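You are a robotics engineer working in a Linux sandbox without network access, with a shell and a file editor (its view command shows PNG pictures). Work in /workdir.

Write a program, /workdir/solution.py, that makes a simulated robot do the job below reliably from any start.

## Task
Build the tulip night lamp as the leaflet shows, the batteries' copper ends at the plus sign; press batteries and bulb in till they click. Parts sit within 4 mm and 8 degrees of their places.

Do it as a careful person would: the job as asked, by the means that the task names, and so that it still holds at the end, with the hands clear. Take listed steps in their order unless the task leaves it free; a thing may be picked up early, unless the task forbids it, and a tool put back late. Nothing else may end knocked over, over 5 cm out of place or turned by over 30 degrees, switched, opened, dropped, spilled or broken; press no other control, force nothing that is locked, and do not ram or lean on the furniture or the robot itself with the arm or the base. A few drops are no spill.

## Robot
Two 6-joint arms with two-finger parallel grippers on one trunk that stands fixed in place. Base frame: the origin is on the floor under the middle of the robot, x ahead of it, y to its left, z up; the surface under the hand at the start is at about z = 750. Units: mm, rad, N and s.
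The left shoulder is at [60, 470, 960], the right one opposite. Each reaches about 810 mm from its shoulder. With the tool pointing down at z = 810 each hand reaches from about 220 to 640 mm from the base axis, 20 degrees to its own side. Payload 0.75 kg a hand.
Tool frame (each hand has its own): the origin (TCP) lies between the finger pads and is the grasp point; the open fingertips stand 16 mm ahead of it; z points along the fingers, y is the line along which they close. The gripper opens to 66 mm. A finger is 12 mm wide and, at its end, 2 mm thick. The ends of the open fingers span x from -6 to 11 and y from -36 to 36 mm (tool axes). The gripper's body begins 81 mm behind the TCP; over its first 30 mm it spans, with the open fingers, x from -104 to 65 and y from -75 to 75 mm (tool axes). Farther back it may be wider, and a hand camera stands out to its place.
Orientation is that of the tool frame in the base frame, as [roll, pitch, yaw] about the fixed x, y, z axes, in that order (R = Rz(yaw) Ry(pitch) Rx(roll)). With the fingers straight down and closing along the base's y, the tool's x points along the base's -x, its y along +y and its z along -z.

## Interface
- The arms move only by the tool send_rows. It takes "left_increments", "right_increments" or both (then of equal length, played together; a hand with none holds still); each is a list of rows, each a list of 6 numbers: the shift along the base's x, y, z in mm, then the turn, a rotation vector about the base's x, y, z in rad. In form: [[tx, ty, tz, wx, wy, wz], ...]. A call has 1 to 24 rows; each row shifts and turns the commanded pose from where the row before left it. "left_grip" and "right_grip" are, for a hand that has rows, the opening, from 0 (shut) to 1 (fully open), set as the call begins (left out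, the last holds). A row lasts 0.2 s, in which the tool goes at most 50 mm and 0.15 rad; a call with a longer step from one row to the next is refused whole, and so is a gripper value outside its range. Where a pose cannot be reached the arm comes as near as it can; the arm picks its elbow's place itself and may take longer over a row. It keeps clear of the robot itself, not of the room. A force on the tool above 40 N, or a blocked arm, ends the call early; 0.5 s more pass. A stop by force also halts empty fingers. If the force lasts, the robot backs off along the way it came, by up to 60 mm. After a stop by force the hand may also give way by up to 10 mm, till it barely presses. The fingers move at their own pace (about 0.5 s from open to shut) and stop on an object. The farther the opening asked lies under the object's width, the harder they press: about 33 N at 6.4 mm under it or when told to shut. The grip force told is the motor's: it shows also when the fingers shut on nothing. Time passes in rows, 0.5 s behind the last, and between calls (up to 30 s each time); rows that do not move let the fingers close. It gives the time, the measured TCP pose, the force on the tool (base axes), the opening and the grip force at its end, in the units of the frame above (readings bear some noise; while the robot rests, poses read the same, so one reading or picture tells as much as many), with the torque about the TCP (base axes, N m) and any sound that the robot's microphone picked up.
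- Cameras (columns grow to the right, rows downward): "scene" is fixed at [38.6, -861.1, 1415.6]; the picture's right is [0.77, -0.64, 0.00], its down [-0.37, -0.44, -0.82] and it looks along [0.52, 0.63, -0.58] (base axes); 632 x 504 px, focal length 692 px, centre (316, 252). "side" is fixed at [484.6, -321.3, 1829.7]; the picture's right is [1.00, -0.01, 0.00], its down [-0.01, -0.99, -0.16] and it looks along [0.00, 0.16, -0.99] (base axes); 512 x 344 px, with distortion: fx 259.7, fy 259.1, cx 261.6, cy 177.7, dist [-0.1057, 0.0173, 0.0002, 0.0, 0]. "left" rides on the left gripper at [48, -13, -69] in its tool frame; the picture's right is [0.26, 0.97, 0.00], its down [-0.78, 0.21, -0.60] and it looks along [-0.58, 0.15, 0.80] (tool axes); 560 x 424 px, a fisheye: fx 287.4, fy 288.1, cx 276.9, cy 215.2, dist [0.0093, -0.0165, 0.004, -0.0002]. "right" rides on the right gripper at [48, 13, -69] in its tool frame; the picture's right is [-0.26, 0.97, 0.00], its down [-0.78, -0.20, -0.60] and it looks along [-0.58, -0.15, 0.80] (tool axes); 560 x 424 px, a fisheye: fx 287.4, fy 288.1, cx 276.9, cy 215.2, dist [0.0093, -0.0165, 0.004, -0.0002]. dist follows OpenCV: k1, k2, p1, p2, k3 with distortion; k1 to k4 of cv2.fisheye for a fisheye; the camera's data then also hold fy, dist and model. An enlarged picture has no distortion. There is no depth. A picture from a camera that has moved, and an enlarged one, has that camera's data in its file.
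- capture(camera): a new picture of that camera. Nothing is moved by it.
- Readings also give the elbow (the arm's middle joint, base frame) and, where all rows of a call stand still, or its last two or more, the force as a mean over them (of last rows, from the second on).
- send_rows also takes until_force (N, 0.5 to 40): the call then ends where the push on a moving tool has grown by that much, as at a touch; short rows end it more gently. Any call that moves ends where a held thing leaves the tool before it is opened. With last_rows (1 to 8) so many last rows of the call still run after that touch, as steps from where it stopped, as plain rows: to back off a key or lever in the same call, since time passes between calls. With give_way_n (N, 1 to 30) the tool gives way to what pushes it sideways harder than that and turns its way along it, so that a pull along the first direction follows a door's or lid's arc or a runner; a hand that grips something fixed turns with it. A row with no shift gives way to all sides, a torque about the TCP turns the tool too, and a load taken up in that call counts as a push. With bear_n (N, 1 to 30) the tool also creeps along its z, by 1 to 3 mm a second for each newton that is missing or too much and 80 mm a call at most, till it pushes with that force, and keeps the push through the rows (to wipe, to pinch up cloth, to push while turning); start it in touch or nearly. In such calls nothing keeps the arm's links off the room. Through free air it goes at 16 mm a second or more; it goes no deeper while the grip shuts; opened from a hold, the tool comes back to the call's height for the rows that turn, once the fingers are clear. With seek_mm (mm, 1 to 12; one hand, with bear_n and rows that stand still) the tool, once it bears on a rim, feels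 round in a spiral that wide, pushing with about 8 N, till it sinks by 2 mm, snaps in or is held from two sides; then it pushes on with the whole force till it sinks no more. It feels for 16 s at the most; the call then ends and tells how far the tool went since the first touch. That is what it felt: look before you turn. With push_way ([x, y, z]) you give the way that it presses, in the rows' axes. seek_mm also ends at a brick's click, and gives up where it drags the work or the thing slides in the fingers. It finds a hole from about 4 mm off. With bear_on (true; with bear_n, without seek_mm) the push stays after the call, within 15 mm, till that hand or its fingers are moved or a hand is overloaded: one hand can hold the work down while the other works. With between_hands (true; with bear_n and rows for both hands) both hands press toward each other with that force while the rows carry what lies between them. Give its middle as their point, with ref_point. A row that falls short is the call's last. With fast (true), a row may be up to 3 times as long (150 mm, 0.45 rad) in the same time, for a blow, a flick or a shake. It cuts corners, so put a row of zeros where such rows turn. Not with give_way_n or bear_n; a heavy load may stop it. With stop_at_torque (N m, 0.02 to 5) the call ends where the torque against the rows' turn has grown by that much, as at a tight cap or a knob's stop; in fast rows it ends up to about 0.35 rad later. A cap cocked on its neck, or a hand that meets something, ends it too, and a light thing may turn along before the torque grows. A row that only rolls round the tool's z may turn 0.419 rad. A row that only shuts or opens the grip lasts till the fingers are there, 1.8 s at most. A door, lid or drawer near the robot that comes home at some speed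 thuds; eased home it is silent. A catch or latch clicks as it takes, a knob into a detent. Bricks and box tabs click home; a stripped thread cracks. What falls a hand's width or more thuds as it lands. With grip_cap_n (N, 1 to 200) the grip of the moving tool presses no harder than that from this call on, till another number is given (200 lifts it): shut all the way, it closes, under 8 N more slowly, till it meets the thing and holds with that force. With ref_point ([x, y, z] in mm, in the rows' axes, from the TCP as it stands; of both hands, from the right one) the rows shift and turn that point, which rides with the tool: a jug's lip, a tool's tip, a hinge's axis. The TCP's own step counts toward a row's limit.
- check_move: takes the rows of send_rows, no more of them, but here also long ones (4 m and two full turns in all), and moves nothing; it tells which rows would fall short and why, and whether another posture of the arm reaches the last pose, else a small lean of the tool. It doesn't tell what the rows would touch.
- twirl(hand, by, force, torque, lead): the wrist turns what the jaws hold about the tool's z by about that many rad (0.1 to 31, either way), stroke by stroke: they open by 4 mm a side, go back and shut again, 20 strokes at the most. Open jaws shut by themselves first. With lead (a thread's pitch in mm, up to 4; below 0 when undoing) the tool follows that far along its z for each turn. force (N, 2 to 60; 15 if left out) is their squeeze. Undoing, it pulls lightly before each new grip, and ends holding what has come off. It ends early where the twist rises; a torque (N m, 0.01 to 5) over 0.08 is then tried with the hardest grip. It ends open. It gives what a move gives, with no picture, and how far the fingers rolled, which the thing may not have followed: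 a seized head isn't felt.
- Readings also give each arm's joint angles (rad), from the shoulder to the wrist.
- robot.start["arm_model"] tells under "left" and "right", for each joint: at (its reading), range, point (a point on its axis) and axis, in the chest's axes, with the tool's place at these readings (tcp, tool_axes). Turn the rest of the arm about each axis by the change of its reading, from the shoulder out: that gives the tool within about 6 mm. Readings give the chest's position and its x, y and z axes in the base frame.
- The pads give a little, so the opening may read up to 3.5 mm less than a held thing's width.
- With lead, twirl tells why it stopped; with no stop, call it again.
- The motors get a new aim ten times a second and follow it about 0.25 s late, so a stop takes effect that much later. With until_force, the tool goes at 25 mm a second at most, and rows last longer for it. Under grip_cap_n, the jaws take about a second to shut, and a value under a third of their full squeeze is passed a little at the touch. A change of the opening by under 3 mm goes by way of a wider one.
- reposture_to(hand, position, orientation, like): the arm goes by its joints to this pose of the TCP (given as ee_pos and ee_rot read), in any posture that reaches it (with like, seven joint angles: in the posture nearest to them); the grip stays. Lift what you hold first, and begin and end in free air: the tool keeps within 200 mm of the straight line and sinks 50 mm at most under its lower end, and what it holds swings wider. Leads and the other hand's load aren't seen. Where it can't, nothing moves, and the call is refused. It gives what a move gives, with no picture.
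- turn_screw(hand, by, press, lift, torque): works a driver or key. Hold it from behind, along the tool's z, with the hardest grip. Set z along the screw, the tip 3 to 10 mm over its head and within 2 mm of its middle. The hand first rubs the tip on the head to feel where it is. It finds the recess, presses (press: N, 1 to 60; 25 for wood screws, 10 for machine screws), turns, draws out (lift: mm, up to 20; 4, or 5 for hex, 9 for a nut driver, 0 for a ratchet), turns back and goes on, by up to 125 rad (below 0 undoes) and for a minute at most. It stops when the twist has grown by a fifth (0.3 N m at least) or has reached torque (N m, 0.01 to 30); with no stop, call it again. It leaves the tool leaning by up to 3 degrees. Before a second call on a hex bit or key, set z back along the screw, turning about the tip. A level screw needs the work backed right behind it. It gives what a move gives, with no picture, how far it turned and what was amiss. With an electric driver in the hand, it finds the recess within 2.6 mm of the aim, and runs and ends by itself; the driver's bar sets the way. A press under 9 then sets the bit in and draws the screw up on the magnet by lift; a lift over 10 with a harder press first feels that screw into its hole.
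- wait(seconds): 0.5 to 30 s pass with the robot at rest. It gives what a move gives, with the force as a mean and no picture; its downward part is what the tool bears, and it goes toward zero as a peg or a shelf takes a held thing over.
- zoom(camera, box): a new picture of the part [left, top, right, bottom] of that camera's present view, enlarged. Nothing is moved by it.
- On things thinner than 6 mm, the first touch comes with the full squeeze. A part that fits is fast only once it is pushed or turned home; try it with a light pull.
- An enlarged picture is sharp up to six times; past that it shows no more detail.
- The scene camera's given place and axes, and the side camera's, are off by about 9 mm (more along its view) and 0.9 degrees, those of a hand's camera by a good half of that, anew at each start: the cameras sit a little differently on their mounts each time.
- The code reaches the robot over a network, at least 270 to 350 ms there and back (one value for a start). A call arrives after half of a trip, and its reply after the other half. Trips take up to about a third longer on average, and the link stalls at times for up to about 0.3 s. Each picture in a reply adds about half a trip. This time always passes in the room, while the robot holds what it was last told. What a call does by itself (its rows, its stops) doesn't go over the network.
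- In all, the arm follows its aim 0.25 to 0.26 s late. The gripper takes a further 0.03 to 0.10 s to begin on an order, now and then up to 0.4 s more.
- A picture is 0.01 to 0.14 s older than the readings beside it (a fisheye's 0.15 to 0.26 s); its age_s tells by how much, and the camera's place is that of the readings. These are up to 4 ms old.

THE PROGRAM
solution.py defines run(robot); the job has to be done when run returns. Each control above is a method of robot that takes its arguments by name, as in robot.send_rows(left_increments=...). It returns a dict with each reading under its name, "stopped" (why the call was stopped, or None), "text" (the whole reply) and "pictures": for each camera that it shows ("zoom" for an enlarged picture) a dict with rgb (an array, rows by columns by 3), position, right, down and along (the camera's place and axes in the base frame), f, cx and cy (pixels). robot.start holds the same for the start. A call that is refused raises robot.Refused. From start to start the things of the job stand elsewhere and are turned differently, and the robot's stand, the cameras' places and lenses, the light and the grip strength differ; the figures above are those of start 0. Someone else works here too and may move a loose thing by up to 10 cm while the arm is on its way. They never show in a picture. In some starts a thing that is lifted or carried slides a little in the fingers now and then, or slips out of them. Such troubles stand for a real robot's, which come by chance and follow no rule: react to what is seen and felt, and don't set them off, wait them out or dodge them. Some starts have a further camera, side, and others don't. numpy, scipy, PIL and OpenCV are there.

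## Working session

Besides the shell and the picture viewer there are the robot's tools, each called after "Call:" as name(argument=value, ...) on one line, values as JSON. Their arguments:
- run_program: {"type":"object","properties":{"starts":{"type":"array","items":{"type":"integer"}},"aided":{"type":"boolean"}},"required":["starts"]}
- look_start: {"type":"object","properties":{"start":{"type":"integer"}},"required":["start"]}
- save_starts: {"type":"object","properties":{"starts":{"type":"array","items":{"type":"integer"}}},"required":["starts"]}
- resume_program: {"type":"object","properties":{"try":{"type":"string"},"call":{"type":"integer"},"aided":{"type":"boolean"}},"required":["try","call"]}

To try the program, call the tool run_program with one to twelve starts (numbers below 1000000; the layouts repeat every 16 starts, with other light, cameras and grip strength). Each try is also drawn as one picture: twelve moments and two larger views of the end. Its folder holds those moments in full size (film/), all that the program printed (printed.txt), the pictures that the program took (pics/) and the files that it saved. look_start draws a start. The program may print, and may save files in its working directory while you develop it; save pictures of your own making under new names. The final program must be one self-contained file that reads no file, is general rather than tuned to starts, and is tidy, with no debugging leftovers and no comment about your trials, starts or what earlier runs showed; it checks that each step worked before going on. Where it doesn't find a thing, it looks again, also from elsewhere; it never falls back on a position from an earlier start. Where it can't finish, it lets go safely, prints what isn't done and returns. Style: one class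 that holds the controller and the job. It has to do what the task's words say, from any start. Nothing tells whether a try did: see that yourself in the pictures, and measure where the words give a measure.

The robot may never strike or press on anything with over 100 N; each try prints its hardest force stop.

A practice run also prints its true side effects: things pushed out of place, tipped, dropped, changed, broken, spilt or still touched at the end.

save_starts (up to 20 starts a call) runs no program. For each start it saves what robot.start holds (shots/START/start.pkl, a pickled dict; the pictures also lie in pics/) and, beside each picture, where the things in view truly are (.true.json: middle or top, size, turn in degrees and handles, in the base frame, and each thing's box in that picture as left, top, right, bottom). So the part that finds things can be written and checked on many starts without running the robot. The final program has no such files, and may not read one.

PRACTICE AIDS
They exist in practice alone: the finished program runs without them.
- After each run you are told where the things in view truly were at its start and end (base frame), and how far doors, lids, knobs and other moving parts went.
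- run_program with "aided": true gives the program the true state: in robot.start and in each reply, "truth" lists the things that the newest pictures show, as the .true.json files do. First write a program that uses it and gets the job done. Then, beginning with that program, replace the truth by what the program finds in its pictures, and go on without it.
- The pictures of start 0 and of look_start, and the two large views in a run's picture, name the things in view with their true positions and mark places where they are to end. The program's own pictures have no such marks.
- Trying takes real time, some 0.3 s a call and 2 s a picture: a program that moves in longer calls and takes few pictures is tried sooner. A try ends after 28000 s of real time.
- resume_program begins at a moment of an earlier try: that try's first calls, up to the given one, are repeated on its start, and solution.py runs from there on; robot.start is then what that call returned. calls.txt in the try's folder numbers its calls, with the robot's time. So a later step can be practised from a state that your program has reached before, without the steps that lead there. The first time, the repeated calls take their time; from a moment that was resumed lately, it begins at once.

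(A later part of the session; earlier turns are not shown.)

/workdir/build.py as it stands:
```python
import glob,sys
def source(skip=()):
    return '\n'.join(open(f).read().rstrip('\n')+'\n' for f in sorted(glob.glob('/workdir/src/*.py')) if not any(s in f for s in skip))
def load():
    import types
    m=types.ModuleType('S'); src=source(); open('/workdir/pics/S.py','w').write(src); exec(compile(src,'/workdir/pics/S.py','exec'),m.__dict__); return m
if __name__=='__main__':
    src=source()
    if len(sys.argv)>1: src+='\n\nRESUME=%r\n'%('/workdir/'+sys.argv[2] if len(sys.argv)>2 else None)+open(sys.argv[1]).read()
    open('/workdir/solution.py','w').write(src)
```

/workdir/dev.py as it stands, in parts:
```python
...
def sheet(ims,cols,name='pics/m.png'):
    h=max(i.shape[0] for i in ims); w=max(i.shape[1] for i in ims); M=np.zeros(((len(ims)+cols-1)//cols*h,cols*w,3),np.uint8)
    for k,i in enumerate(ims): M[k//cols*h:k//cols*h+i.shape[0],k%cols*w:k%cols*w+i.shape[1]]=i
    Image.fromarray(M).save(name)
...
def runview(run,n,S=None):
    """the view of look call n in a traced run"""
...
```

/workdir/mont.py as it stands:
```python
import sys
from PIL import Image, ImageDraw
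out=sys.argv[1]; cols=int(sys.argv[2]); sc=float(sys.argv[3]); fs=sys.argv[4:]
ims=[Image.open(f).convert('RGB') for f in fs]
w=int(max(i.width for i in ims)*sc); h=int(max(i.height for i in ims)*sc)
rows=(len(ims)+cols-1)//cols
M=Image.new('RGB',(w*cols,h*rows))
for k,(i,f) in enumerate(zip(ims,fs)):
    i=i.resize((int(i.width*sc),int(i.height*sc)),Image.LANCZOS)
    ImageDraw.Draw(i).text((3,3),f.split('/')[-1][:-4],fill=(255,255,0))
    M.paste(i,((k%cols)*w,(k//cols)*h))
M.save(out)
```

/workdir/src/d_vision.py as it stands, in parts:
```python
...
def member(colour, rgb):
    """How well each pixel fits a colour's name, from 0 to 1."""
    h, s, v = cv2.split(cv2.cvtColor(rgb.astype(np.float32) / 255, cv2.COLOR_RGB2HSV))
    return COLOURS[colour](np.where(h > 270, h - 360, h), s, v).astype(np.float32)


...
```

```bash
cd /workdir && grep -n "install" runs/017_start11/log.txt | head; awk '/install ring/{f=1} f' runs/017_start11/log.txt | cut -c1-260 | head -90; ls runs/017_start11 | head -100
```

```text
2:[180 0s] === install tulip
45:[216 513s] === install tulip
88:[252 592s] === install tulip
129:[284 662s] === install dome
165:[310 718s] === install ring
242:    self.install(ring, dome, pose(p=Z * 143))
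244:  File "solution.py", line 1679, in install
245:    return Base.install(s,t,*a)
247:  File "solution.py", line 1514, in install
[310 718s] === install ring
[312 726s] fit find ring 0.91 moved [ 5.8  0.4  0.9  0.7 -1.1  0.3] vs [-7.3 -0.8  2. ]
[314 733s] fit track ring 0.89 moved [-1.2 -1.   0.2 -0.  -0.2 -0.3] vs [-8.5 -1.8  2.2]
[314 733s] plan ring [ 448.5 -310.3  751. ] right cost 0.1 final lean -0 gap 39
[315 740s]     mv r [ -21.9  -14.1  -37.4  -23.3  -32.1 -135.4] -> [ 465.9 -312.2  817.5] F [ 7.6  2.9 -0.9] gap 39.1
[316 743s]     mv r [ -21.9  -14.1  -37.4  -23.3  -32.1 -135.4] -> [ 458.  -313.8  802.9] F [2.7 0.6 2.3] gap 39.1
[317 743s] fit track ring 0.95 moved [ 1.3 -0.1 -0.5  0.1  0.2  0.1] vs [-7.2 -1.9  1.7]
[318 747s]     mv r [-1.9  2.3 -7.2  5.8 -5.5 -0. ] -> [ 455.9 -311.6  794.1] F [ 2.6 -0.3  2.7] gap 39.1
[319 749s]     mv r [-0.7  0.4 -6.5  0.   0.   0. ] -> [ 455.2 -310.7  788. ] F [2.4 0.4 1.6] gap 39.1
[320 750s]     mv r [-0.3 -0.3 -8.8  0.   0.   0. ] -> [ 454.3 -310.9  778.5] F [2.4 0.1 1.2] gap 39.1
[321 752s]     mv r [ 0.7 -0.  -8.1  0.   0.   0. ] -> [ 454.1 -311.   770.8] F [0.5 0.8 2.6] gap 39.1
[322 754s]     mv r [0. 0. 0. 0. 0. 0.] -> [ 453.6 -311.3  769.4] F [-0.9 -0.9  2.2] gap 16.1
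[323 756s]     mv r [0. 0. 0. 0. 0. 0.] -> [ 453.7 -311.2  769.2] F [ 0.7 -0.1  1.6] gap 39.3
[324 758s]     mv r [ 7.5  3.3 54.9  0.8 -1.7  0.1] -> [ 452.9 -311.1  806.2] F [-2.1 -0.4 -3.7] gap 39.3
[324 758s] picked False
[326 762s] fit find ring 0.89 moved [-1.3  0.4  0.4  0.   0.1 -0.4] vs [-7.6 -1.6  2.1]
[328 768s] fit track ring 0.95 moved [-0.6 -1.1 -0.1 -0.1  0.1 -0. ] vs [-8.2 -2.7  2. ]
[328 768s] plan ring [ 447.8 -311.2  750.7] right cost 0.1 final lean -0 gap 39
[329 773s]     mv r [-18.5 -10.  -31.3  23.2 -18.5  28.5] -> [ 455.4 -314.6  799.3] F [2.  0.6 3. ] gap 39.0
[330 773s] fit track ring 0.95 moved [ 0.7  0.5 -0.1  0.1 -0.  -0. ] vs [-7.5 -2.1  1.9]
[331 777s]     mv r [ 0.6  0.5 -3.5 -2.8 -1.5  1. ] -> [ 456.  -314.   796.6] F [1.4 0.8 2.7] gap 39.0
[332 778s]     mv r [-1.6  2.3 -6.6  0.   0.   0. ] -> [ 455.2 -310.7  790.4] F [3.1 0.7 2. ] gap 39.0
[333 780s]     mv r [-1.5 -0.3 -3.9  0.   0.   0. ] -> [ 453.2 -310.8  786.6] F [2.5 1.1 1.7] gap 39.0
[334 781s]     mv r [ 0.4 -0.2 -8.   0.   0.   0. ] -> [ 452.9 -311.   778.1] F [1.5 0.3 1.6] gap 39.0
[335 783s]     mv r [ 0.8 -0.  -7.5  0.   0.   0. ] -> [ 453.  -311.   770.7] F [1.6 0.4 2.8] gap 39.0
[336 785s]     mv r [0. 0. 0. 0. 0. 0.] -> [ 453.2 -310.7  770.1] F [2.6 1.7 7.3] gap 15.8
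[337 787s]     mv r [0. 0. 0. 0. 0. 0.] -> [ 452.  -311.3  769. ] F [-1.8 -0.7  0.9] gap 39.2
[338 789s]     mv r [ 7.7  3.  54.8  0.7 -1.8 -0.1] -> [ 452.8 -311.4  806.1] F [-0.5 -0.4 -4.2] gap 39.2
[338 789s] picked False
[340 792s] fit find ring 0.91 moved [-0.9 -0.1 -0.4 -0.1  0.1 -1.6] vs [-8.3 -3.1  1.5]
[342 799s] fit track ring 0.87 moved [ 0.1  0.9  0.4  0.2 -0.2  0.1] vs [-8.3 -2.2  1.9]
[342 799s] plan ring [ 447.7 -309.8  750.6] right cost 0.1 final lean -0 gap 39
[343 805s]     mv r [ -7.3   8.4 -15.4 -34.5  -9.2 -61.6] -> [ 460.3 -317.2  804.5] F [1.1 1.  1.9] gap 39.0
[344 805s] fit track ring 0.94 moved [ 0.9 -0.3  0.1 -0.   0.   0. ] vs [-7.4 -2.5  2. ]
[345 809s]     mv r [-5.3  5.6 -8.5  5.5 -1.4 -0.9] -> [ 455.1 -311.7  794.4] F [2.3 1.2 2.8] gap 39.0
[346 810s]     mv r [-0.9  0.5 -6.   0.   0.   0. ] -> [ 453.6 -311.2  788.2] F [2.3 0.3 1.1] gap 39.0
[347 812s]     mv r [ 0.2  0.3 -8.8  0.   0.   0. ] -> [ 453.6 -309.9  779.5] F [2.  1.6 3. ] gap 39.0
[348 813s]     mv r [ 0.2 -0.9 -8.8  0.   0.   0. ] -> [ 453.2 -310.1  770.3] F [0.1 1.  2.7] gap 39.0
[349 816s]     mv r [0. 0. 0. 0. 0. 0.] -> [ 452.8 -310.   769.8] F [-2.4  0.6  4.9] gap 16.5
[350 817s]     mv r [0. 0. 0. 0. 0. 0.] -> [ 451.5 -310.7  768. ] F [-2.8 -0.8  1.7] gap 39.3
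[351 820s]     mv r [ 7.6  3.3 54.8  0.8 -1.7 -0. ] -> [ 451.8 -311.   805.9] F [-0.8 -0.3 -3.8] gap 39.3
[351 820s] picked False
[353 825s] fit find ring 0.86 moved [-1.9  0.9 -0.2  0.2  0.3 -1.5] vs [-8.2 -2.5  1.8]
[355 832s] fit track ring 0.93 moved [ 0.1  0.1 -0.2  0.1 -0.3  0.1] vs [-8.1 -2.4  1.5]
[355 832s] plan ring [ 446.8 -309.1  750.2] right cost 0.1 final lean -0 gap 39
[356 839s]     mv r [  2.9  31.5 -21.8 -14.3 -35.9  96.2] -> [ 454.5 -316.6  799.8] F [1.4 0.7 1.3] gap 38.9
[357 839s] fit track ring 0.93 moved [ 0.4  0.4  0.3 -0.2 -0.   0.1] vs [-7.7 -2.   1.9]
[358 842s]     mv r [-0.1  5.1 -4.  -2.7 -3.5 -0.6] -> [ 454.8 -312.9  794.7] F [ 2.  -0.6  2.6] gap 38.9
[359 844s]     mv r [-1.8  2.8 -5.   0.   0.   0. ] -> [ 452.8 -310.2  790.3] F [0.6 0.4 1.9] gap 38.9
[360 846s]     mv r [-0.4  0.7 -9.9  0.   0.   0. ] -> [ 452.1 -309.6  779.5] F [0.4 0.4 1.7] gap 38.9
[361 847s]     mv r [ 0.3  0.1 -9.   0.   0.   0. ] -> [ 452.5 -309.8  771.3] F [2.5 1.2 2.4] gap 38.9
[362 848s]     mv r [-0.1  0.2 -0.8  0.   0.   0. ] -> [ 451.9 -309.8  770.3] F [1.5 0.7 1.7] gap 38.9
[363 851s]     mv r [0. 0. 0. 0. 0. 0.] -> [ 450.5 -310.6  769. ] F [-0.2 -0.2  6.7] gap 16.2
[364 852s]     mv r [0. 0. 0. 0. 0. 0.] -> [ 450.7 -310.5  768.8] F [0.6 0.1 1.8] gap 39.3
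[365 855s]     mv r [ 7.6  3.1 54.7  0.7 -1.7 -0. ] -> [ 450.9 -309.6  805.2] F [-1.  -0.6 -4.2] gap 39.3
[365 855s] picked False
[367 859s] fit find ring 0.84 moved [-2.9 -1.4 -0.1 -0.1  0.2  0.5] vs [-8.6 -2.5  1.8]
[369 866s] fit track ring 0.89 moved [ 0.8  0.9  0.3 -0.1 -0.2  0.2] vs [-7.8 -1.6  2.1]
[369 866s] plan ring [ 445.2 -309.2  750.8] right cost 0.1 final lean -0 gap 39
[370 871s]     mv r [ 13.4  10.8 -28.9 -19.2   6.3 -29. ] -> [ 453.7 -316.5  801.5] F [2.4 0.9 2.9] gap 39.0
[371 871s] fit track ring 0.95 moved [-0.  -0.5 -0.3 -0.  -0.   0. ] vs [-7.8 -2.1  1.9]
[372 875s]     mv r [-2.   5.3 -5.8  3.6 -0.5 -0.7] -> [ 451.1 -312.4  795.2] F [1.7 1.2 2. ] gap 39.0
[373 876s]     mv r [-0.5  1.7 -7.4  0.   0.   0. ] -> [ 450.5 -311.   787.5] F [1.2 0.8 2.8] gap 39.0
[374 878s]     mv r [-0.2  0.5 -8.5  0.   0.   0. ] -> [ 449.9 -310.   779.1] F [2.8 0.6 2.3] gap 39.0
[375 879s]     mv r [ 0.4 -0.4 -8.5  0.   0.   0. ] -> [ 450.2 -310.   770.4] F [ 1.8 -0.4  2.9] gap 39.0
[376 882s]     mv r [0. 0. 0. 0. 0. 0.] -> [ 449.5 -309.1  769.5] F [1.2 1.2 6.5] gap 16.3
[377 883s]     mv r [0. 0. 0. 0. 0. 0.] -> [ 449.5 -310.   769.3] F [1.6 0.6 1.4] gap 39.0
[378 885s]     mv r [ 7.5  3.3 54.7  0.8 -1.7  0. ] -> [ 448.7 -310.   805.6] F [-1.  -0.4 -3.7] gap 39.0
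[378 885s] picked False
Traceback (most recent call last):
  File "solution.py", line 1700, in run
    try: plain(robot)
         ~~~~~^^^^^^^
  File "solution.py", line 1601, in run
    builder.build()
    ~~~~~~~~~~~~~^^
  File "solution.py", line 1572, in build
    self.install(ring, dome, pose(p=Z * 143))
    ~~~~~~~~~~~~^^^^^^^^^^^^^^^^^^^^^^^^^^^^^
  File "solution.py", line 1679, in install
    return Base.install(s,t,*a)
           ~~~~~~~~~~~~^^^^^^^^
  File "solution.py", line 1514, in install
    self.find(thing)
    ~~~~~~~~~^^^^^^^
  File "solution.py", line 1682, in find
    if s.finds>MAXFINDS: raise Exception('dev abort')
                         ^^^^^^^^^^^^^^^^^^^^^^^^^^^^
Exception: dev abort
[378 885s] end cpu 72.991101408
calls.txt
f182_001_find_tulip.jpg
f184_002_track_tulip.jpg
f186_003_track_tulip.jpg
f197_004_track_deck.jpg
f197_005_held_tulip.jpg
f200_006_track_deck.jpg
f200_007_held_tulip.jpg
f209_008_track_deck.jpg
f209_009_held_tulip.jpg
f212_010_track_deck.jpg
f212_011_track_tulip.jpg
f214_012_find_tulip.jpg
f216_013_track_tulip.jpg
f218_014_find_tulip.jpg
f220_015_track_tulip.jpg
f222_016_track_tulip.jpg
f232_017_track_deck.jpg
f232_018_held_tulip.jpg
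f235_019_track_deck.jpg
f235_020_held_tulip.jpg
f245_021_track_deck.jpg
f245_022_held_tulip.jpg
f248_023_track_deck.jpg
f248_024_track_tulip.jpg
f250_025_find_tulip.jpg
f252_026_track_tulip.jpg
f254_027_find_tulip.jpg
f256_028_track_tulip.jpg
f258_029_track_tulip.jpg
f268_030_track_deck.jpg
f268_031_held_tulip.jpg
f271_032_track_deck.jpg
f271_033_held_tulip.jpg
f281_034_track_deck.jpg
f281_035_held_tulip.jpg
f284_036_track_deck.jpg
f284_037_track_tulip.jpg
f286_038_find_dome.jpg
f288_039_track_dome.jpg
f299_040_track_lamp.jpg
f299_041_held_dome.jpg
f301_042_track_lamp.jpg
f301_043_held_dome.jpg
f307_044_track_lamp.jpg
f307_045_held_dome.jpg
f310_046_track_lamp.jpg
f310_047_track_dome.jpg
f312_048_find_ring.jpg
f314_049_track_ring.jpg
f317_050_track_ring.jpg
f326_051_find_ring.jpg
f328_052_track_ring.jpg
f330_053_track_ring.jpg
f340_054_find_ring.jpg
f342_055_track_ring.jpg
f344_056_track_ring.jpg
f353_057_find_ring.jpg
f355_058_track_ring.jpg
f357_059_track_ring.jpg
f367_060_find_ring.jpg
f369_061_track_ring.jpg
f371_062_track_ring.jpg
film
film.png
log.txt
pics
printed.txt
solution.py
state_180.pkl
state_216.pkl
state_252.pkl
state_284.pkl
state_310.pkl
views.pkl
```

```bash
cd /workdir && python3 mont.py pics/m.png 4 1 runs/017_start11/f312_048_find_ring.jpg runs/017_start11/f314_049_track_ring.jpg runs/017_start11/f317_050_track_ring.jpg runs/017_start11/f330_053_track_ring.jpg runs/017_start11/f310_047_track_dome.jpg runs/017_start11/f310_046_track_lamp.jpg runs/017_start11/f301_042_track_lamp.jpg runs/017_start11/f301_043_held_dome.jpg; grep -n "" runs/017_start11/calls.txt | sed -n '305,316p' | cut -c1-200; ls runs/017_start11/film
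```

```text
305:305 711.8 s send_rows
306:306 713.4 s send_rows
307:307 713.8 s zoom
308:308 716.3 s send_rows
309:309 718.5 s send_rows
310:310 718.9 s zoom
311:311 725.8 s send_rows
312:312 726.3 s zoom
313:313 732.9 s send_rows
314:314 733.3 s zoom
315:315 740.0 s send_rows
316:316 743.1 s send_rows
00_434s.png
01_458s.png
02_513s.png
03_545s.png
04_576s.png
05_608s.png
06_677s.png
07_714s.png
08_752s.png
09_793s.png
10_884s.png
11_886s.png
```

View /workdir/pics/m.png

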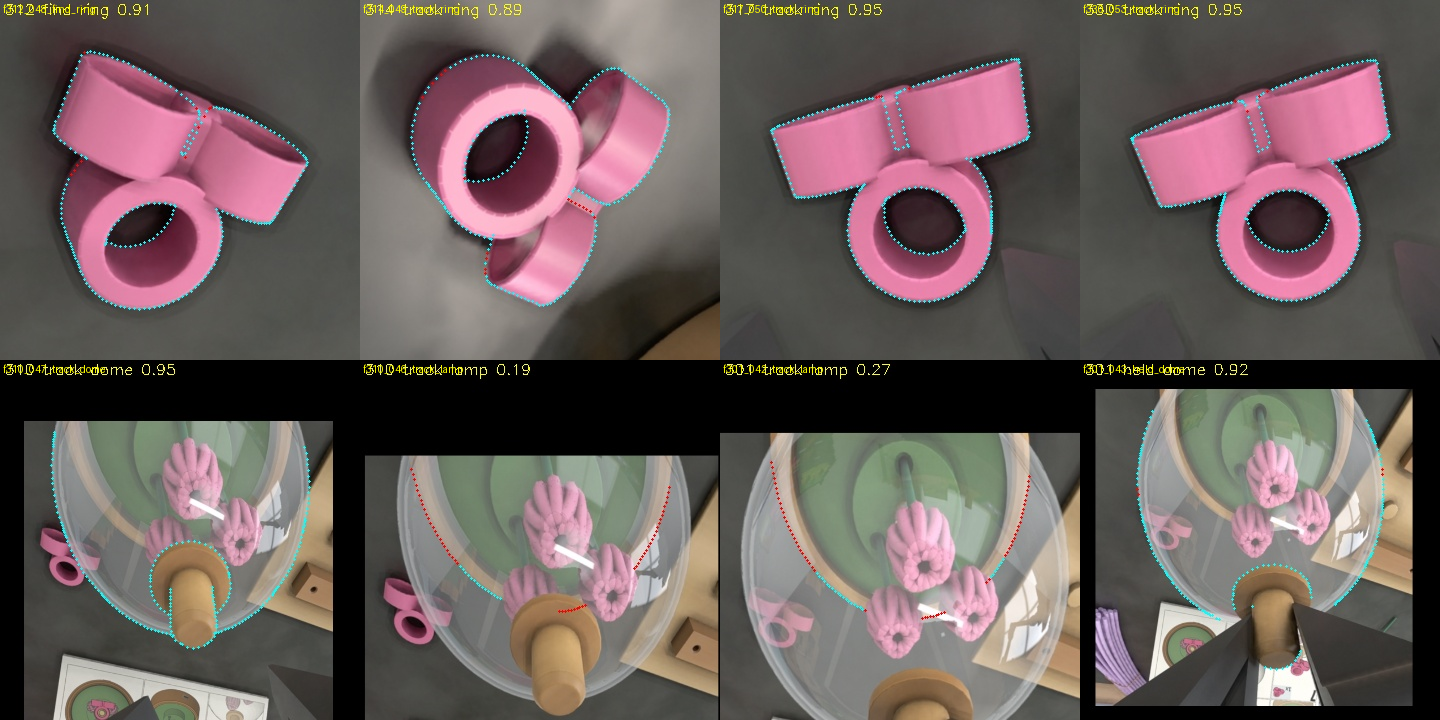

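```bash
cd /workdir && sed -n '2,165p' runs/017_start11/log.txt | cut -c1-200
```

```text
[180 0s] === install tulip
[182 442s] fit find tulip 0.92 moved [ 3.9 -0.3 -0.5 -0.8 -0.4 -0. ] vs [-5.  -2.3 -0. ]
[184 449s] fit track tulip 0.88 moved [-4.6  1.  -0.1  0.7  3.3 -0. ] vs [-6.6 -1.9 -0.1]
[184 449s] plan tulip [367.8  46.  757.4] right cost 0.1 final lean 25 gap 36
[185 454s]     mv r [ 44.2  49.4 -29.1   6.2  14.6 -31.5] -> [373.4  42.6 895. ] F [0.8 1.2 2.6] gap 35.6
[186 454s] fit track tulip 0.85 moved [-0.5  0.   0.1  0.1  0.2 -0. ] vs [-6.9 -1.9 -0.1]
[187 458s]     mv r [ 0.7  1.7 -5.3  1.6  2.1  0.9] -> [374.8  44.3 890.2] F [1.  2.3 1.8] gap 35.6
[188 459s]     mv r [-1.9  0.7 -5.4  0.   0.   0. ] -> [372.8  44.5 885.2] F [1.3 0.9 2.8] gap 35.6
[189 461s]     mv r [-0.7  1.  -3.4  0.   0.   0. ] -> [371.9  45.2 880.1] F [ 0.7 -0.2  2.7] gap 35.6
[190 462s]     mv r [ 0.2  0.3 -8.1  0.   0.   0. ] -> [372.5  46.3 873.7] F [1.7 2.3 2.4] gap 35.6
[191 464s]     mv r [-0.4 -0.8 -8.9  0.   0.   0. ] -> [371.7  45.8 864. ] F [1.3 3.1 2.8] gap 35.6
[192 465s]     mv r [ 0.4 -0.2 -8.2  0.   0.   0. ] -> [372.   46.5 855.8] F [0.8 3.1 2.1] gap 35.6
[193 469s]     mv r [0. 0. 0. 0. 0. 0.] -> [371.3  46.4 854.9] F [0.  0.8 5.1] gap 15.4
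[194 471s]     mv r [ 2.6  3.9 69.1  1.8 -1.3  0.2] -> [371.3  45.  893.8] F [-0.6 -0.7 -4.8] gap 14.6
[194 471s] picked True
[195 477s]     mv r [ -45.1 -280.8   11.     0.5   -1.5   13.9] -> [ 326.7 -229.1  966.9] F [0.5 0.4 3.6] gap 14.6
[196 478s]     mv r [ -45.1 -280.8   11.     0.5   -1.5   13.9] -> [ 324.3 -225.9  943.1] F [ 1.1 -0.1  2.5] gap 14.6
[197 478s] fit track deck 0.85 moved [ 0.2 -0.2 -0.2 -0.1 -0.   0.1] vs [-7.4 -1.5  1.2]
[197 478s] fit held tulip 0.90 moved [ 0.8  1.8  1.   0.8 -0.6 -0.6] vs [-7.3 -2.7 -0.7]
[198 483s]     mv r [  3.4  -7.  -19.4  -4.9  -1.5  -0.4] -> [ 328.1 -231.8  923.1] F [ 0.1 -0.1  2.9] gap 14.6
[199 484s]     mv r [-1.3  0.9 -4.9  0.   0.   0. ] -> [ 327.1 -231.1  918.2] F [1.  0.1 2.7] gap 14.6
[200 484s] fit track deck 0.78 moved [-0.  -0.1 -0.1 -0.1 -0.   0.2] vs [-7.4 -1.5  1.1]
[200 484s] fit held tulip 0.93 moved [ 1.3  1.9 -0.4  1.  -0.8 -0.4] vs [-6.8 -2.  -1.2]
[201 487s]     mv r [-1.9 -1.1 -9.   0.   0.   0. ] -> [ 324.7 -232.   909.7] F [1.4 0.9 3.4] gap 14.6
[202 488s]     mv r [ 0.4 -0.3 -5.8  0.   0.   0. ] -> [ 324.6 -231.6  904.6] F [1.1 0.6 3.6] gap 14.6
[203 490s]     mv r [ 0.4 -0.8 -5.9  0.   0.   0. ] -> [ 324.4 -232.1  898.1] F [0.5 1.1 3.3] gap 14.6
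[204 491s]     mv r [ 0.8 -0.4 -5.8  0.   0.   0. ] -> [ 325.1 -232.7  892.2] F [1.6 1.3 3.4] gap 14.6
[205 492s]     mv r [-0.   0.  -5.7  0.   0.   0. ] -> [ 325.6 -232.3  886.6] F [0.1 2.  3.1] gap 14.6
[206 494s]     mv r [-0.6 -0.4 -5.7  0.   0.   0. ] -> [ 325.5 -231.5  883.3] F [0.4 0.6 7.9] gap 14.6
[207 495s]     mv r [-0.6 -0.6 -2.5  0.   0.   0. ] -> [ 327.  -230.9  883.4] F [ 1.2  1.5 10.7] gap 14.6
[207 495s] sunk 0.58
[208 496s]     mv r [ 2.1  3.6  5.   1.  -0.7 -0. ] -> [ 326.4 -229.7  883.3] F [0.5 0.1 3.5] gap 14.3
[209 496s] fit track deck 0.79 moved [-0.4  0.2  0.3 -0.1  0.   0.1] vs [-7.8 -1.3  1.4]
[209 496s] fit held tulip 0.87 moved [ 0.3 -0.8  0.2 -0.6 -0.2 -0.3] vs [-6.8  0.5 -0.8]
[209 496s] seated 2.94 2.62 False
[210 500s]     mv r [0. 0. 0. 0. 0. 0.] -> [ 326.3 -229.8  882.5] F [-0.5  0.2  1.5] gap 36.4
[211 502s]     mv r [ 3.4  2.1 62.8  0.8 -1.4  0.1] -> [ 326.9 -232.9  930. ] F [-0.1 -0.4 -4.2] gap 36.4
[211 502s] placed True
[212 502s] fit track deck 0.82 moved [ 0.3 -0.7 -0.2 -0.1 -0.   0.1] vs [-7.5 -1.9  1.1]
[212 502s] fit track tulip 0.81 moved [ 1.3  0.5  1.7 -2.5 -3.   0. ] vs [-6.8 -1.1  0.4]
[212 502s] checked True 4.26 3.83
[214 507s] fit find tulip 0.89 moved [ 0.7  0.6  0.   0.1 -0.6  0. ] vs [-6.6 -0.6  0.4]
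[216 513s] fit track tulip 0.91 moved [-1.6 -2.5 -1.  -1.8  1.4 -0.2] vs [-7.  -1.5 -0.7]
[216 513s] === install tulip
[218 519s] fit find tulip 0.88 moved [-1.1 -0.2 -1.2 -0.8  2.8  0. ] vs [-6.6 -2.2 -0.7]
[220 526s] fit track tulip 0.89 moved [-0.1  0.5  0.6  0.5  0.3 -0. ] vs [-6.5 -2.2 -0.1]
[220 526s] plan tulip [369.7 -29.3 757.5] right cost 0.1 final lean 25 gap 36
[221 531s]     mv r [ 35.   25.4  -9.1  16.5  17.2 -12.1] -> [373.  -28.3 894.5] F [1.6 1.  2.5] gap 36.1
[222 531s] fit track tulip 0.84 moved [-0.1  0.4  0.1  0.1  0.1 -0. ] vs [-6.5 -1.8  0. ]
[223 534s]     mv r [ 4.4 -3.1 -4.7 -0.6 -0.5  0.6] -> [376.3 -31.7 891.1] F [0.5 1.6 2.6] gap 36.1
[224 536s]     mv r [-1.   2.1 -6.9  0.   0.   0. ] -> [375.8 -29.7 882.9] F [1.7 0.8 2.9] gap 36.1
[225 537s]     mv r [-1.1  0.5 -9.   0.   0.   0. ] -> [375.4 -28.  875.4] F [1.5 1.  2.3] gap 36.1
[226 539s]     mv r [-0.7 -1.3 -9.8  0.   0.   0. ] -> [374.3 -29.7 864.6] F [0.6 0.5 2.3] gap 36.1
[227 540s]     mv r [ 0.3  0.5 -8.7  0.   0.   0. ] -> [374.6 -29.6 855.3] F [0.6 1.2 2.5] gap 36.1
[228 544s]     mv r [0. 0. 0. 0. 0. 0.] -> [374.3 -29.7 854.8] F [0.7 0.9 5.1] gap 14.3
[229 546s]     mv r [ 3.   4.1 65.5  1.6 -1.2  0. ] -> [373.3 -29.7 894.4] F [-1.  -0.7 -3.2] gap 14.4
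[229 546s] picked True
[230 552s]     mv r [ -32.6 -238.    11.6   -0.5   -2.1    8.2] -> [ 344.2 -261.   949.2] F [0.2 0.5 2.2] gap 14.5
[231 554s]     mv r [ -32.6 -238.    11.6   -0.5   -2.1    8.2] -> [ 343.  -258.2  937.5] F [1.  0.9 2.5] gap 14.5
[232 554s] fit track deck 0.84 moved [-0.1  0.5 -0.  -0.   0.   0.2] vs [-7.5 -1.4  1.1]
[232 554s] fit held tulip 0.87 moved [ 0.3  1.  -0.   0.4 -0.2 -0.3] vs [-7.3 -2.7 -0.8]
[233 558s]     mv r [ -0.6  -5.8 -13.5  -3.5  -0.5  -0.1] -> [ 341.3 -264.5  923.6] F [1.3 0.9 3.6] gap 14.5
[234 559s]     mv r [ 0.2  1.6 -5.2  0.   0.   0. ] -> [ 341.2 -263.3  919. ] F [0.9 0.3 1.5] gap 14.5
[235 559s] fit track deck 0.83 moved [-0.3 -0.3  0.1 -0.  -0.   0.2] vs [-7.8 -1.7  1.2]
[235 559s] fit held tulip 0.88 moved [ 0.7  0.8 -0.1  0.4 -0.4 -0.2] vs [-8.2 -3.  -1.5]
[236 562s]     mv r [-0.9 -0.  -9.   0.   0.   0. ] -> [ 339.3 -262.8  910.4] F [1.7 1.  3.1] gap 14.5
[237 563s]     mv r [ 1.1  0.  -5.8  0.   0.   0. ] -> [ 340.9 -261.4  904.4] F [1.5 0.3 2.8] gap 14.5
[238 564s]     mv r [-0.4 -1.4 -5.8  0.   0.   0. ] -> [ 340.3 -261.2  900. ] F [-1.3  1.1  6.3] gap 14.5
[239 566s]     mv r [-0.1 -1.2 -4.7  0.   0.   0. ] -> [ 339.9 -263.2  894.3] F [0.8 0.  2.9] gap 14.5
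[240 567s]     mv r [ 0.6 -0.1 -4.4  0.   0.   0. ] -> [ 340.3 -263.5  889.3] F [0.6 1.1 1.9] gap 14.5
[241 568s]     mv r [ 0.2  0.3 -4.   0.   0.   0. ] -> [ 340.8 -263.4  885.8] F [1.2 0.5 3.2] gap 14.5
[242 570s]     mv r [-0.3  0.1 -4.6  0.   0.   0. ] -> [ 341.2 -262.7  883.5] F [ 0.8 -0.2  7.9] gap 14.5
[243 571s]     mv r [-0.6 -0.6 -2.3  0.   0.   0. ] -> [ 341.9 -261.7  883.4] F [ 1.   1.5 10.1] gap 14.5
[243 571s] sunk 0.26
[244 573s]     mv r [ 2.2  4.   4.7  1.  -0.6 -0.1] -> [ 341.8 -260.8  883.3] F [-0.4 -1.8  4.7] gap 14.5
[245 573s] fit track deck 0.83 moved [ 0.1  0.2  0.   0.1 -0.   0. ] vs [-7.7 -1.5  1.2]
[245 573s] fit held tulip 0.91 moved [ 0.9 -1.7  0.1 -1.1 -0.6 -0.3] vs [-5.9 -0.2 -1.1]
[245 573s] seated 2.6 1.58 False
[246 576s]     mv r [0. 0. 0. 0. 0. 0.] -> [ 341.3 -260.1  882.1] F [0.2 0.6 2.3] gap 36.4
[247 578s]     mv r [ 3.6  1.7 62.5  0.7 -1.5  0.1] -> [ 342.7 -261.6  929.7] F [-0.8  0.3 -4.3] gap 36.4
[247 578s] placed True
[248 578s] fit track deck 0.88 moved [-0.  -0.2  0.2  0.1  0.1  0.2] vs [-7.7 -1.7  1.4]
[248 578s] fit track tulip 0.92 moved [ 1.   0.1  2.  -3.3 -2.7  0. ] vs [-7.1 -2.   0.6]
[248 578s] checked True 4.06 4.42
[250 584s] fit find tulip 0.89 moved [-0.7 -1.7  0.2 -0.6  0.1 -0. ] vs [-7.7 -3.1  0.8]
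[252 592s] fit track tulip 0.93 moved [ 0.4  0.1 -1.6 -0.5  0.4 -0.1] vs [-6.9 -2.5 -0.8]
[252 592s] === install tulip
[254 599s] fit find tulip 0.89 moved [-0.4 -0.5 -1.  -0.7  2.9  0. ] vs [-6.5 -2.5 -0.6]
[256 608s] fit track tulip 0.90 moved [-0.6  1.2  0.2  0.6  0.4 -0. ] vs [-6.8 -1.9 -0.4]
[256 608s] plan tulip [ 372.2 -103.9  757.2] right cost 0.1 final lean 15 gap 36
[257 613s]     mv r [ 36.7  36.7  -7.4  11.7  22.7 -33.7] -> [ 377.2 -103.8  891.4] F [1.3 1.5 2.7] gap 36.2
[258 613s] fit track tulip 0.87 moved [ 0.   0.2 -0.   0.  -0.  -0. ] vs [-6.8 -1.6 -0.4]
[259 616s]     mv r [  1.1   0.7 -10.    0.    0.    0. ] -> [ 377.6 -102.2  881. ] F [1.3 0.  2.9] gap 36.2
[260 617s]     mv r [ 0.6 -0.8 -8.5  0.   0.   0. ] -> [ 378.7 -102.7  872.3] F [1.5 2.1 2.2] gap 36.2
[261 619s]     mv r [-0.5 -0.4 -8.5  0.   0.   0. ] -> [ 377.9 -103.6  863.6] F [0.9 2.6 2. ] gap 36.2
[262 620s]     mv r [ 0.3  0.6 -8.2  0.   0.   0. ] -> [ 378.4 -103.2  856.2] F [1.7 2.2 1.7] gap 36.2
[263 622s]     mv r [-0.1  0.2 -0.8  0.   0.   0. ] -> [ 378.3 -103.3  854.9] F [1.2 1.2 2.1] gap 36.2
[264 626s]     mv r [0. 0. 0. 0. 0. 0.] -> [ 377.8 -104.2  853.3] F [-0.2 -2.5  2.9] gap 15.0
[265 628s]     mv r [ 4.1  3.1 62.9  1.2 -1.5  0.2] -> [ 379.9 -104.4  894.7] F [-0.6 -0.5 -3.4] gap 14.1
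[265 628s] picked True
[266 634s]     mv r [ -72.2 -160.4   13.2   -1.1   -1.9  -20.1] -> [ 312.9 -262.2  945.4] F [0.8 1.1 2.1] gap 14.1
[267 636s]     mv r [ -72.2 -160.4   13.2   -1.1   -1.9  -20.1] -> [ 311.1 -259.7  934.5] F [ 1.6 -0.2  3.7] gap 14.1
[268 636s] fit track deck 0.82 moved [ 0.5 -0.7 -0.1 -0.  -0.  -0.1] vs [-7.2 -2.4  1.3]
[268 636s] fit held tulip 0.92 moved [ 2.1  2.8  1.9  1.6 -1.3  0. ] vs [-6.7 -2.2 -0.1]
[269 640s]     mv r [ -1.7  -2.  -11.9  -1.3   2.6   0.2] -> [ 309.1 -261.7  922.4] F [1.9 0.1 1.8] gap 14.1
[270 641s]     mv r [-0.8  0.9 -5.8  0.   0.   0. ] -> [ 308.6 -261.   917.1] F [0.3 0.8 2.8] gap 14.1
[271 641s] fit track deck 0.80 moved [-0.   0.5 -0.2 -0.   0.1 -0. ] vs [-7.2 -1.9  1.1]
[271 641s] fit held tulip 0.90 moved [-0.1 -0.2  0.4  0.1  0.1  0. ] vs [-7.2 -1.6 -0.1]
[272 644s]     mv r [-0.2  1.1 -8.5  0.   0.   0. ] -> [ 307.9 -259.7  908.3] F [0.6 0.6 3. ] gap 14.1
[273 645s]     mv r [ 0.1  0.2 -5.9  0.   0.   0. ] -> [ 307.8 -259.3  902.9] F [ 0.7 -0.1  3.4] gap 14.1
[274 647s]     mv r [ 0.2 -0.3 -6.   0.   0.   0. ] -> [ 307.6 -258.9  896.6] F [1.  1.4 2.9] gap 14.1
[275 648s]     mv r [ 0.2 -0.7 -5.9  0.   0.   0. ] -> [ 307.6 -259.9  890.4] F [1.3 0.9 3.1] gap 14.1
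[276 649s]     mv r [ 0.4  0.4 -5.8  0.   0.   0. ] -> [ 308.5 -259.7  885.3] F [-0.1  1.7  2.9] gap 14.1
[277 651s]     mv r [-0.5  0.2 -3.2  0.   0.   0. ] -> [ 308.7 -259.7  882.4] F [0.5 0.6 6.6] gap 14.1
[278 653s]     mv r [-0.8  0.1 -3.4  0.   0.   0. ] -> [ 310.  -257.7  882.1] F [ 1.6  1.  11.4] gap 14.0
[279 654s]     mv r [-0.8 -0.8 -3.2  0.   0.   0. ] -> [ 310.6 -256.4  881.4] F [ 2.3  1.3 15.7] gap 14.4
[279 654s] sunk 0.48
[280 656s]     mv r [ 3.9  4.2  6.4  0.8 -1.3  0. ] -> [ 310.5 -256.5  881.3] F [-1.3 -0.6  8.5] gap 14.4
[281 656s] fit track deck 0.78 moved [ 0.2  0.1 -0.1 -0.   0.   0. ] vs [-7.  -1.8  1. ]
[281 656s] fit held tulip 0.93 moved [-3.  -4.1  1.1 -2.4  1.8  0.1] vs [-6.6 -1.5  0.2]
[281 656s] seated 2.78 1.39 False
[282 659s]     mv r [0. 0. 0. 0. 0. 0.] -> [ 310.1 -256.9  880. ] F [ 0.8 -0.1  3.3] gap 36.3
[283 662s]     mv r [ 2.4  3.5 62.   1.3 -1.   0. ] -> [ 309.  -257.6  928.4] F [-0.1 -0.3 -4.7] gap 36.3
[283 662s] placed True
[284 662s] fit track deck 0.82 moved [-0.3 -0.8  0.5 -0.   0.1 -0.1] vs [-7.2 -2.5  1.5]
[284 662s] fit track tulip 0.93 moved [ 0.6 -1.1  1.6 -2.7  0.4  0. ] vs [-6.6 -2.2  0.2]
[284 662s] checked True 2.62 2.73
[284 662s] === install dome
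[286 670s] fit find dome 0.96 moved [-0.4 -0.  -0.6  0.1  0.1 -0.1] vs [-8.9 -2.6  0.1]
[286 670s] plan dome [ 415.4 -652.8  758.1] right cost 0.0 final lean 22 gap 36
[287 676s]     mv r [-17.3 -51.1 -21.    4.9 -23.3  31.1] -> [ 416.1 -653.   953.8] F [ 1.4 -2.1  1.4] gap 35.9
[288 676s] fit track dome 0.95 moved [0.8 0.5 0.6 0.1 0.1 0. ] vs [-8.  -2.3  0.7]
[289 680s]     mv r [ 0.3 -1.4 -0.6 -3.1  0.5 -0.5] -> [ 415.6 -654.6  953.6] F [ 0.  -1.4  2. ] gap 35.9
[290 681s]     mv r [ 1.5  1.6 -5.3  0.   0.   0. ] -> [ 417.1 -653.5  949. ] F [ 1.  -0.8  2.9] gap 35.9
[291 682s]     mv r [ 0.5  1.3 -3.9  0.   0.   0. ] -> [ 417.9 -652.4  946.4] F [ 0.2 -0.9  3.8] gap 35.9
[292 684s]     mv r [-0.4  0.2 -7.8  0.   0.   0. ] -> [ 418.  -652.3  938.1] F [ 1.  -0.9  3.5] gap 35.9
[293 685s]     mv r [-0.5  0.1 -7.5  0.   0.   0. ] -> [ 417.4 -651.8  929.8] F [ 0.4 -0.1  2.5] gap 35.9
[294 687s]     mv r [ 0.1 -0.4 -6.6  0.   0.   0. ] -> [ 417.5 -652.   923.5] F [ 1.5 -0.5  2.1] gap 35.9
[295 689s]     mv r [0. 0. 0. 0. 0. 0.] -> [ 417.4 -652.2  922.8] F [-0.2  0.2  6. ] gap 15.0
[296 691s]     mv r [ 2.5 -1.3 59.  -0.8 -1.5 -0. ] -> [ 416.7 -651.1  963.3] F [-0.6  0.8 -5.5] gap 15.0
[296 691s] picked True
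[297 698s]     mv r [-92.2 395.5  -2.6  -0.6   0.3  64.2] -> [ 385.7 -325.7 1095.4] F [4.6 1.4 1.6] gap 15.0
[298 702s]     mv r [-92.2 395.5  -2.6  -0.6   0.3  64.2] -> [ 329.7 -265.2  979.9] F [ 1.1 -0.4  1.6] gap 15.0
[299 702s] fit track lamp 0.56 moved [-0.3 -0.   0.1  0.   0.  -0. ] vs [-7.4 -2.6  0.7]
[299 702s] fit held dome 0.91 moved [ 0.8  0.1  0.1 -0.1 -0.3 -0. ] vs [-7.7 -2.1  1.2]
[300 705s]     mv r [-8.4 10.  -8.   0.   0.   0. ] -> [ 322.  -255.4  971.6] F [1.6 0.5 3.1] gap 15.0
[301 705s] fit track lamp 0.27 moved [ 0.3 -0.1  0.1  0.   0.  -0. ] vs [-7.1 -2.7  0.8]
[301 705s] fit held dome 0.92 moved [ 0.  -0.1 -0.  -0.  -0.  -0. ] vs [-6.7 -1.9  0.8]
[302 708s]     mv r [-0.4  1.6 -7.9  0.   0.   0. ] -> [ 321.3 -253.5  963.7] F [1.3 0.7 2.6] gap 15.0
[303 709s]     mv r [-0.   0.3 -5.6  0.   0.   0. ] -> [ 321.6 -253.5  958.7] F [0.9 0.6 1. ] gap 15.0
[304 710s]     mv r [-0.7  0.1 -5.9  0.   0.   0. ] -> [ 320.2 -253.8  952.7] F [ 0.5 -0.7  2. ] gap 15.0
[305 712s]     mv r [ 0.8  0.5 -5.7  0.   0.   0. ] -> [ 322.4 -251.9  950.5] F [ 1.5 -0.1  8.3] gap 15.0
[305 712s] sunk 1.62
[306 713s]     mv r [ 1.   0.7  4.   0.4 -0.7  0.1] -> [ 322.9 -251.7  950.5] F [1.2 0.1 5.7] gap 15.0
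[307 713s] fit track lamp 0.42 moved [-0.1  0.4  0.1  0.   0.  -0. ] vs [-7.5 -2.2  0.8]
[307 713s] fit held dome 0.92 moved [-5.  -2.8  0.1 -1.   1.8  0. ] vs [-6.9 -1.9  0.8]
[307 713s] seated 1.85 0.4 False
[308 716s]     mv r [0. 0. 0. 0. 0. 0.] -> [ 322.7 -252.2  948.9] F [1.2 1.2 3.7] gap 36.2
[309 718s]     mv r [ 0.9  1.9 58.8  1.2 -1.   0. ] -> [ 320.2 -251.3  994.8] F [ 0.6  1.1 -3. ] gap 36.2
[309 718s] placed True
[310 718s] fit track lamp 0.19 moved [-0.3 -0.3 -0.1  0.   0.  -0. ] vs [-7.7 -2.9  0.6]
[310 718s] fit track dome 0.95 moved [-1.4 -1.2  1.1 -0.2  0.3  1. ] vs [-8.  -2.2  0.2]
[310 718s] checked True 1.52 0.33
[310 718s] === install ring
```

```bash
cd /workdir && cat dev.py | head -70; ls runs/017_start11/pics | tail -40 | tr '\n' ' '
```

```text
import build, pickle, numpy as np, cv2, time, sys
from PIL import Image
S=build.load(); globals().update({k:v for k,v in S.__dict__.items() if not k.startswith('__')})
np.set_printoptions(precision=2,suppress=True,linewidth=200,legacy='1.25')
def mkview(p,mask=None,T=None):
    m=np.zeros(p['rgb'].shape[:2],np.float32) if mask is None else mask.astype(np.float32)
    return Record(lens=lens_of(p),T=camera_of(p) if T is None else T,tone=cv2.GaussianBlur(p['rgb'].astype(np.float32),(0,0),.6),mask=m,rgb=p['rgb'])
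def draw(v,edges,T=None,k=1,crop=None):
    im=cv2.resize((255*(np.clip(v.tone,0,255)/255)**.8).astype(np.uint8),None,fx=k,fy=k,interpolation=cv2.INTER_CUBIC)
    if edges is None: return im
    uv=pixels_of(v,apply(T,edges.points))
    for p,g in zip(uv,edges.good): cv2.circle(im,tuple(int(round(x)) for x in (p+.5)*k-.5),1,(0,255,255) if g else (255,0,0),-1)
    if crop:
        c=((uv.min(0)+uv.max(0))/2*k); r=max(np.ptp(uv,axis=0).max()*k*.6,30)
        im=cv2.warpAffine(im,np.array([[crop/2/r,0,crop/2-c[0]*crop/2/r],[0,crop/2/r,crop/2-c[1]*crop/2/r]]),(crop,crop),flags=cv2.INTER_AREA)
    return im
def sheet(ims,cols,name='pics/m.png'):
    h=max(i.shape[0] for i in ims); w=max(i.shape[1] for i in ims); M=np.zeros(((len(ims)+cols-1)//cols*h,cols*w,3),np.uint8)
    for k,i in enumerate(ims): M[k//cols*h:k//cols*h+i.shape[0],k%cols*w:k%cols*w+i.shape[1]]=i
    Image.fromarray(M).save(name)
def tune(make,par,free,cases,spreads,rounds=3,reaches=(3,2,2),minshare=.6):
    """cases: list of [views,T]; refines parameters of make(**par)"""
    from scipy.spatial import cKDTree
    for it in range(rounds):
        shape=make(**par); alts=[make(**{**par,k:par[k]+.02}) for k in free]; H=np.eye(len(free))*.5; b=np.zeros(len(free)); sh=[]
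        for c in cases:
            f=fit(c[0],shape,c[1],reaches,spreads); c[1]=f.T; sh.append(f.share)
            Hc=np.zeros((6+len(free),)*2); bc=np.zeros(6+len(free)); Hc[:6,:6]=np.diag(1/np.array(spreads,float)**2)
            for v,e,s in zip(c[0],f.edges,f.shares):
                if e is None or s<minshare: continue
                r,J=misfit(v,e,f.T); eye=apply(inv(f.T),v.T[:3,3]); cols=[]
                for a in alts:
                    P=outline(a,eye)[0]; d,i=cKDTree(P).query(e.points); cols.append(((P[i]-e.points)*J[:,:3]).sum(1)/.02*(d<.1))
                J=np.c_[J,np.array(cols).T]; w=np.minimum(3*e.worth,1)/(1+r**2)**2; Hc+=J.T@(J*w[:,None]); bc+=J.T@(w*r)
            g=Hc[6:,:6]@np.linalg.inv(Hc[:6,:6]); H+=Hc[6:,6:]-g@Hc[:6,6:]; b+=bc[6:]-g@bc[:6]
        x=np.linalg.solve(H,b)
        for k,d in zip(free,x): par[k]=round(par[k]+float(np.clip(d,-1,1)),2)
        print('share %.2f'%np.mean(sh),{k:par[k] for k in free})
    return par

import json,glob
def loadpic(f):
    p=json.load(open(f[:-4]+'.json')); p['rgb']=np.array(Image.open(f).convert('RGB')); return p
class Fake:
    def __init__(s,start): s.start=start
def builder(start):
    return LampBuilder(Fake(pickle.load(open(f'shots/{start}/start.pkl','rb'))))
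def review(b,hand,p):
    arm=b.arms[hand]; arm.q=inverse(hand,camera_of(p)@inv(arm.mount))
    class R:
        def zoom(s,**k): return dict(pictures=dict(zoom=p))
        def capture(s,**k): return dict(pictures={hand:p})
    b.robot=R(); return b.look(hand) if 'model' in p else b.look(hand,np.zeros(3),10)
def show(v,shape,T,k=1,crop=None,others=()):
    f=fit([v],shape,T,FINEST,[1e-3]*3+[1e-5]*3,others=others); return draw(v,f.edges[0],T,k,crop)
def rect(v,T,xr,yr,k=10,grid=5):
    xs=np.arange(xr[0],xr[1],1/k); ys=np.arange(yr[1],yr[0],-1/k)
    uv=pixels_of(v,apply(T,np.stack(np.broadcast_arrays(xs[None],ys[:,None],0.),-1))).astype(np.float32)
    im=(255*(np.clip(cv2.remap(v.tone,uv[...,0],uv[...,1],cv2.INTER_CUBIC),0,255)/255.)**.8).astype(np.uint8)
    for x in range(int(np.ceil(xr[0]/grid))*grid,int(xr[1]),grid):
        for y in range(int(np.ceil(yr[0]/grid))*grid,int(yr[1]),grid):
            cv2.drawMarker(im,(int(round((x-xr[0])*k)),int(round((yr[1]-y)*k))),(0,255,255) if x%(2*grid)==0 and y%(2*grid)==0 else (0,100,255),cv2.MARKER_CROSS,5,1)
        if x%(2*grid)==0: cv2.putText(im,str(x),(int((x-xr[0])*k)-6,10),0,0.4,(255,255,0))
    for y in range(int(np.ceil(yr[0]/2/grid))*2*grid,int(yr[1]),2*grid): cv2.putText(im,str(y),(0,int((yr[1]-y)*k)+3),0,0.4,(255,255,0))
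    return im
def side(v,T):
    a=T[:3,2]; n=v.T[:3,3]-T[:3,3]; n=unit(n-a*(n@a)); return pose(np.stack([np.cross(a,n),a,n],1),T[:3,3])
def drawfit(r,i,size=400):
    v,e=r.scaled[i],r.edges[i]
    return draw(v,e,shifted(r.T,r.slips[i]),max(1,int(900/v.tone.shape[0])),size) if e is not None else np.zeros((size,size,3),np.uint8)
332_zoom.json 332_zoom.png 343_zoom.json 343_zoom.png 345_zoom.json 345_zoom.png 352_zoom.json 352_zoom.png 355_zoom.json 355_zoom.png 357_zoom.json 357_zoom.png 359_zoom.json 359_zoom.png 362_zoom.json 362_zoom.png 372_zoom.json 372_zoom.png 374_zoom.json 374_zoom.png 376_zoom.json 376_zoom.png 387_zoom.json 387_zoom.png 389_zoom.json 389_zoom.png 391_zoom.json 391_zoom.png 400_zoom.json 400_zoom.png 402_zoom.json 402_zoom.png 405_zoom.json 405_zoom.png 415_zoom.json 415_zoom.png 417_zoom.json 417_zoom.png 419_zoom.json 419_zoom.png 
```

```bash
cd /workdir && sed -n '70,120p' dev.py; cat > t1.py <<'E'
from dev import *
import glob
V=pickle.load(open('runs/017_start11/views.pkl','rb'))
ims=[]
for n in (299,301,307,310):
    v,d=runview('017_start11',n) if isinstance(runview('017_start11',n),tuple) else (runview('017_start11',n),None)
    print(n,v.tone.shape)
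    ims.append(np.clip(v.tone,0,255).astype(np.uint8))
    hsv=cv2.cvtColor(v.tone.astype(np.float32)/255,cv2.COLOR_RGB2HSV)
    ims.append(np.repeat((member('wood',v.tone)*255).astype(np.uint8)[...,None],3,2))
sheet([cv2.resize(i,(400,400)) for i in ims],4)
E
OMP_NUM_THREADS=1 python3 t1.py
```

```text
    return draw(v,e,shifted(r.T,r.slips[i]),max(1,int(900/v.tone.shape[0])),size) if e is not None else np.zeros((size,size,3),np.uint8)
def tune(make,par,free,cases,spreads,rounds=3,error=1.5,play=.7):
    from scipy.spatial import cKDTree
    for it in range(rounds):
        shape=make(**par); alts=[make(**{**par,k:par[k]+.02}) for k in free]; n=len(free); H=np.eye(n)*2.; b=np.zeros(n); sh=[]
        for c in cases:
            f=fit(c[0],shape,c[1],error,spreads,play=play); c[1]=f.T; sh+=f.shares; m=len(c[0])
            Hc=np.zeros((n+6+3*m,)*2); bc=np.zeros(n+6+3*m); Hc[n:n+6,n:n+6]=np.diag(1/np.array(spreads,float)**2); Hc[n+6:,n+6:]=np.eye(3*m)/play**2*10
            for i,(v,e) in enumerate(zip(f.scaled,f.edges)):
                if e is None or f.shares[i]<.3: continue
                T=shifted(f.T,f.slips[i]); r,J=misfit(v,e,T); eye=apply(inv(T),v.T[:3,3]); A=np.zeros((len(r),n+6+3*m))
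                for j,a in enumerate(alts):
                    P=outline(a,eye)[0]; d,k=cKDTree(P).query(e.points); A[:,j]=((P[k]-e.points)*J[:,:3]).sum(1)/.02*(d<.1)
                A[:,n:n+6]=J; A[:,n+6+3*i:n+9+3*i]=J[:,:3]; bc[n+6+3*i:n+9+3*i]-=f.T[:3,:3].T@f.slips[i]/play**2*10
                w=np.minimum(3*e.worth,1)/(1+(r/2.5)**2)**2; Hc+=A.T@(A*w[:,None]); bc+=A.T@(w*r)
            g=Hc[:n,n:]@np.linalg.inv(Hc[n:,n:]); H+=Hc[:n,:n]-g@Hc[n:,:n]; b+=bc[:n]-g@bc[n:]
        for k,d in zip(free,np.linalg.solve(H,b)): par[k]=round(par[k]+float(np.clip(d,-1,1)),2)
    print(np.round(sh,2),{k:par[k] for k in free})
    return par

def runview(run,n,S=None):
    """the view of look call n in a traced run"""
    V=pickle.load(open(f'runs/{run}/views.pkl','rb')); i=[k for k,v in enumerate(V) if v['n']==n][0]; r=V[i]
    f=[f for f in sorted(glob.glob(f'runs/{run}/pics/*.png')) if '/000_' not in f][i-len(V)]; p=loadpic(f); p0=loadpic(sorted(glob.glob(f'runs/*_start{run.split("start")[1]}/pics/000_{r["hand"]}.png'))[-1])
    v=Record(lens=lens_of(p),T=r['T'],tints={},tone=cv2.GaussianBlur(p['rgb']*colour_gains(p0['rgb']),(0,0),.6),rec=r,arm=sys.intern(r['hand']),q=r['q'],rgb=p['rgb'],whole='model' in p)
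    tool=forward(SHOULDERS[r['hand']]+r['error'][12:],r['q']+r['error'][:6]); v.tool=tool
    m=finger_mask(lens_of(p0),inv(tool)@v.T,r['gap'],p0['rgb'].shape[:2])
    if not v.whole:
        grid=np.stack(np.meshgrid(np.arange(560),np.arange(560)),-1); m=sample(m,project(lens_of(p0),rays_of(v,grid)@v.T[:3,:3]),1.)
    v.mask=m; return v
299 (560, 560, 3)
301 (560, 560, 3)
307 (560, 560, 3)
310 (560, 560, 3)
```

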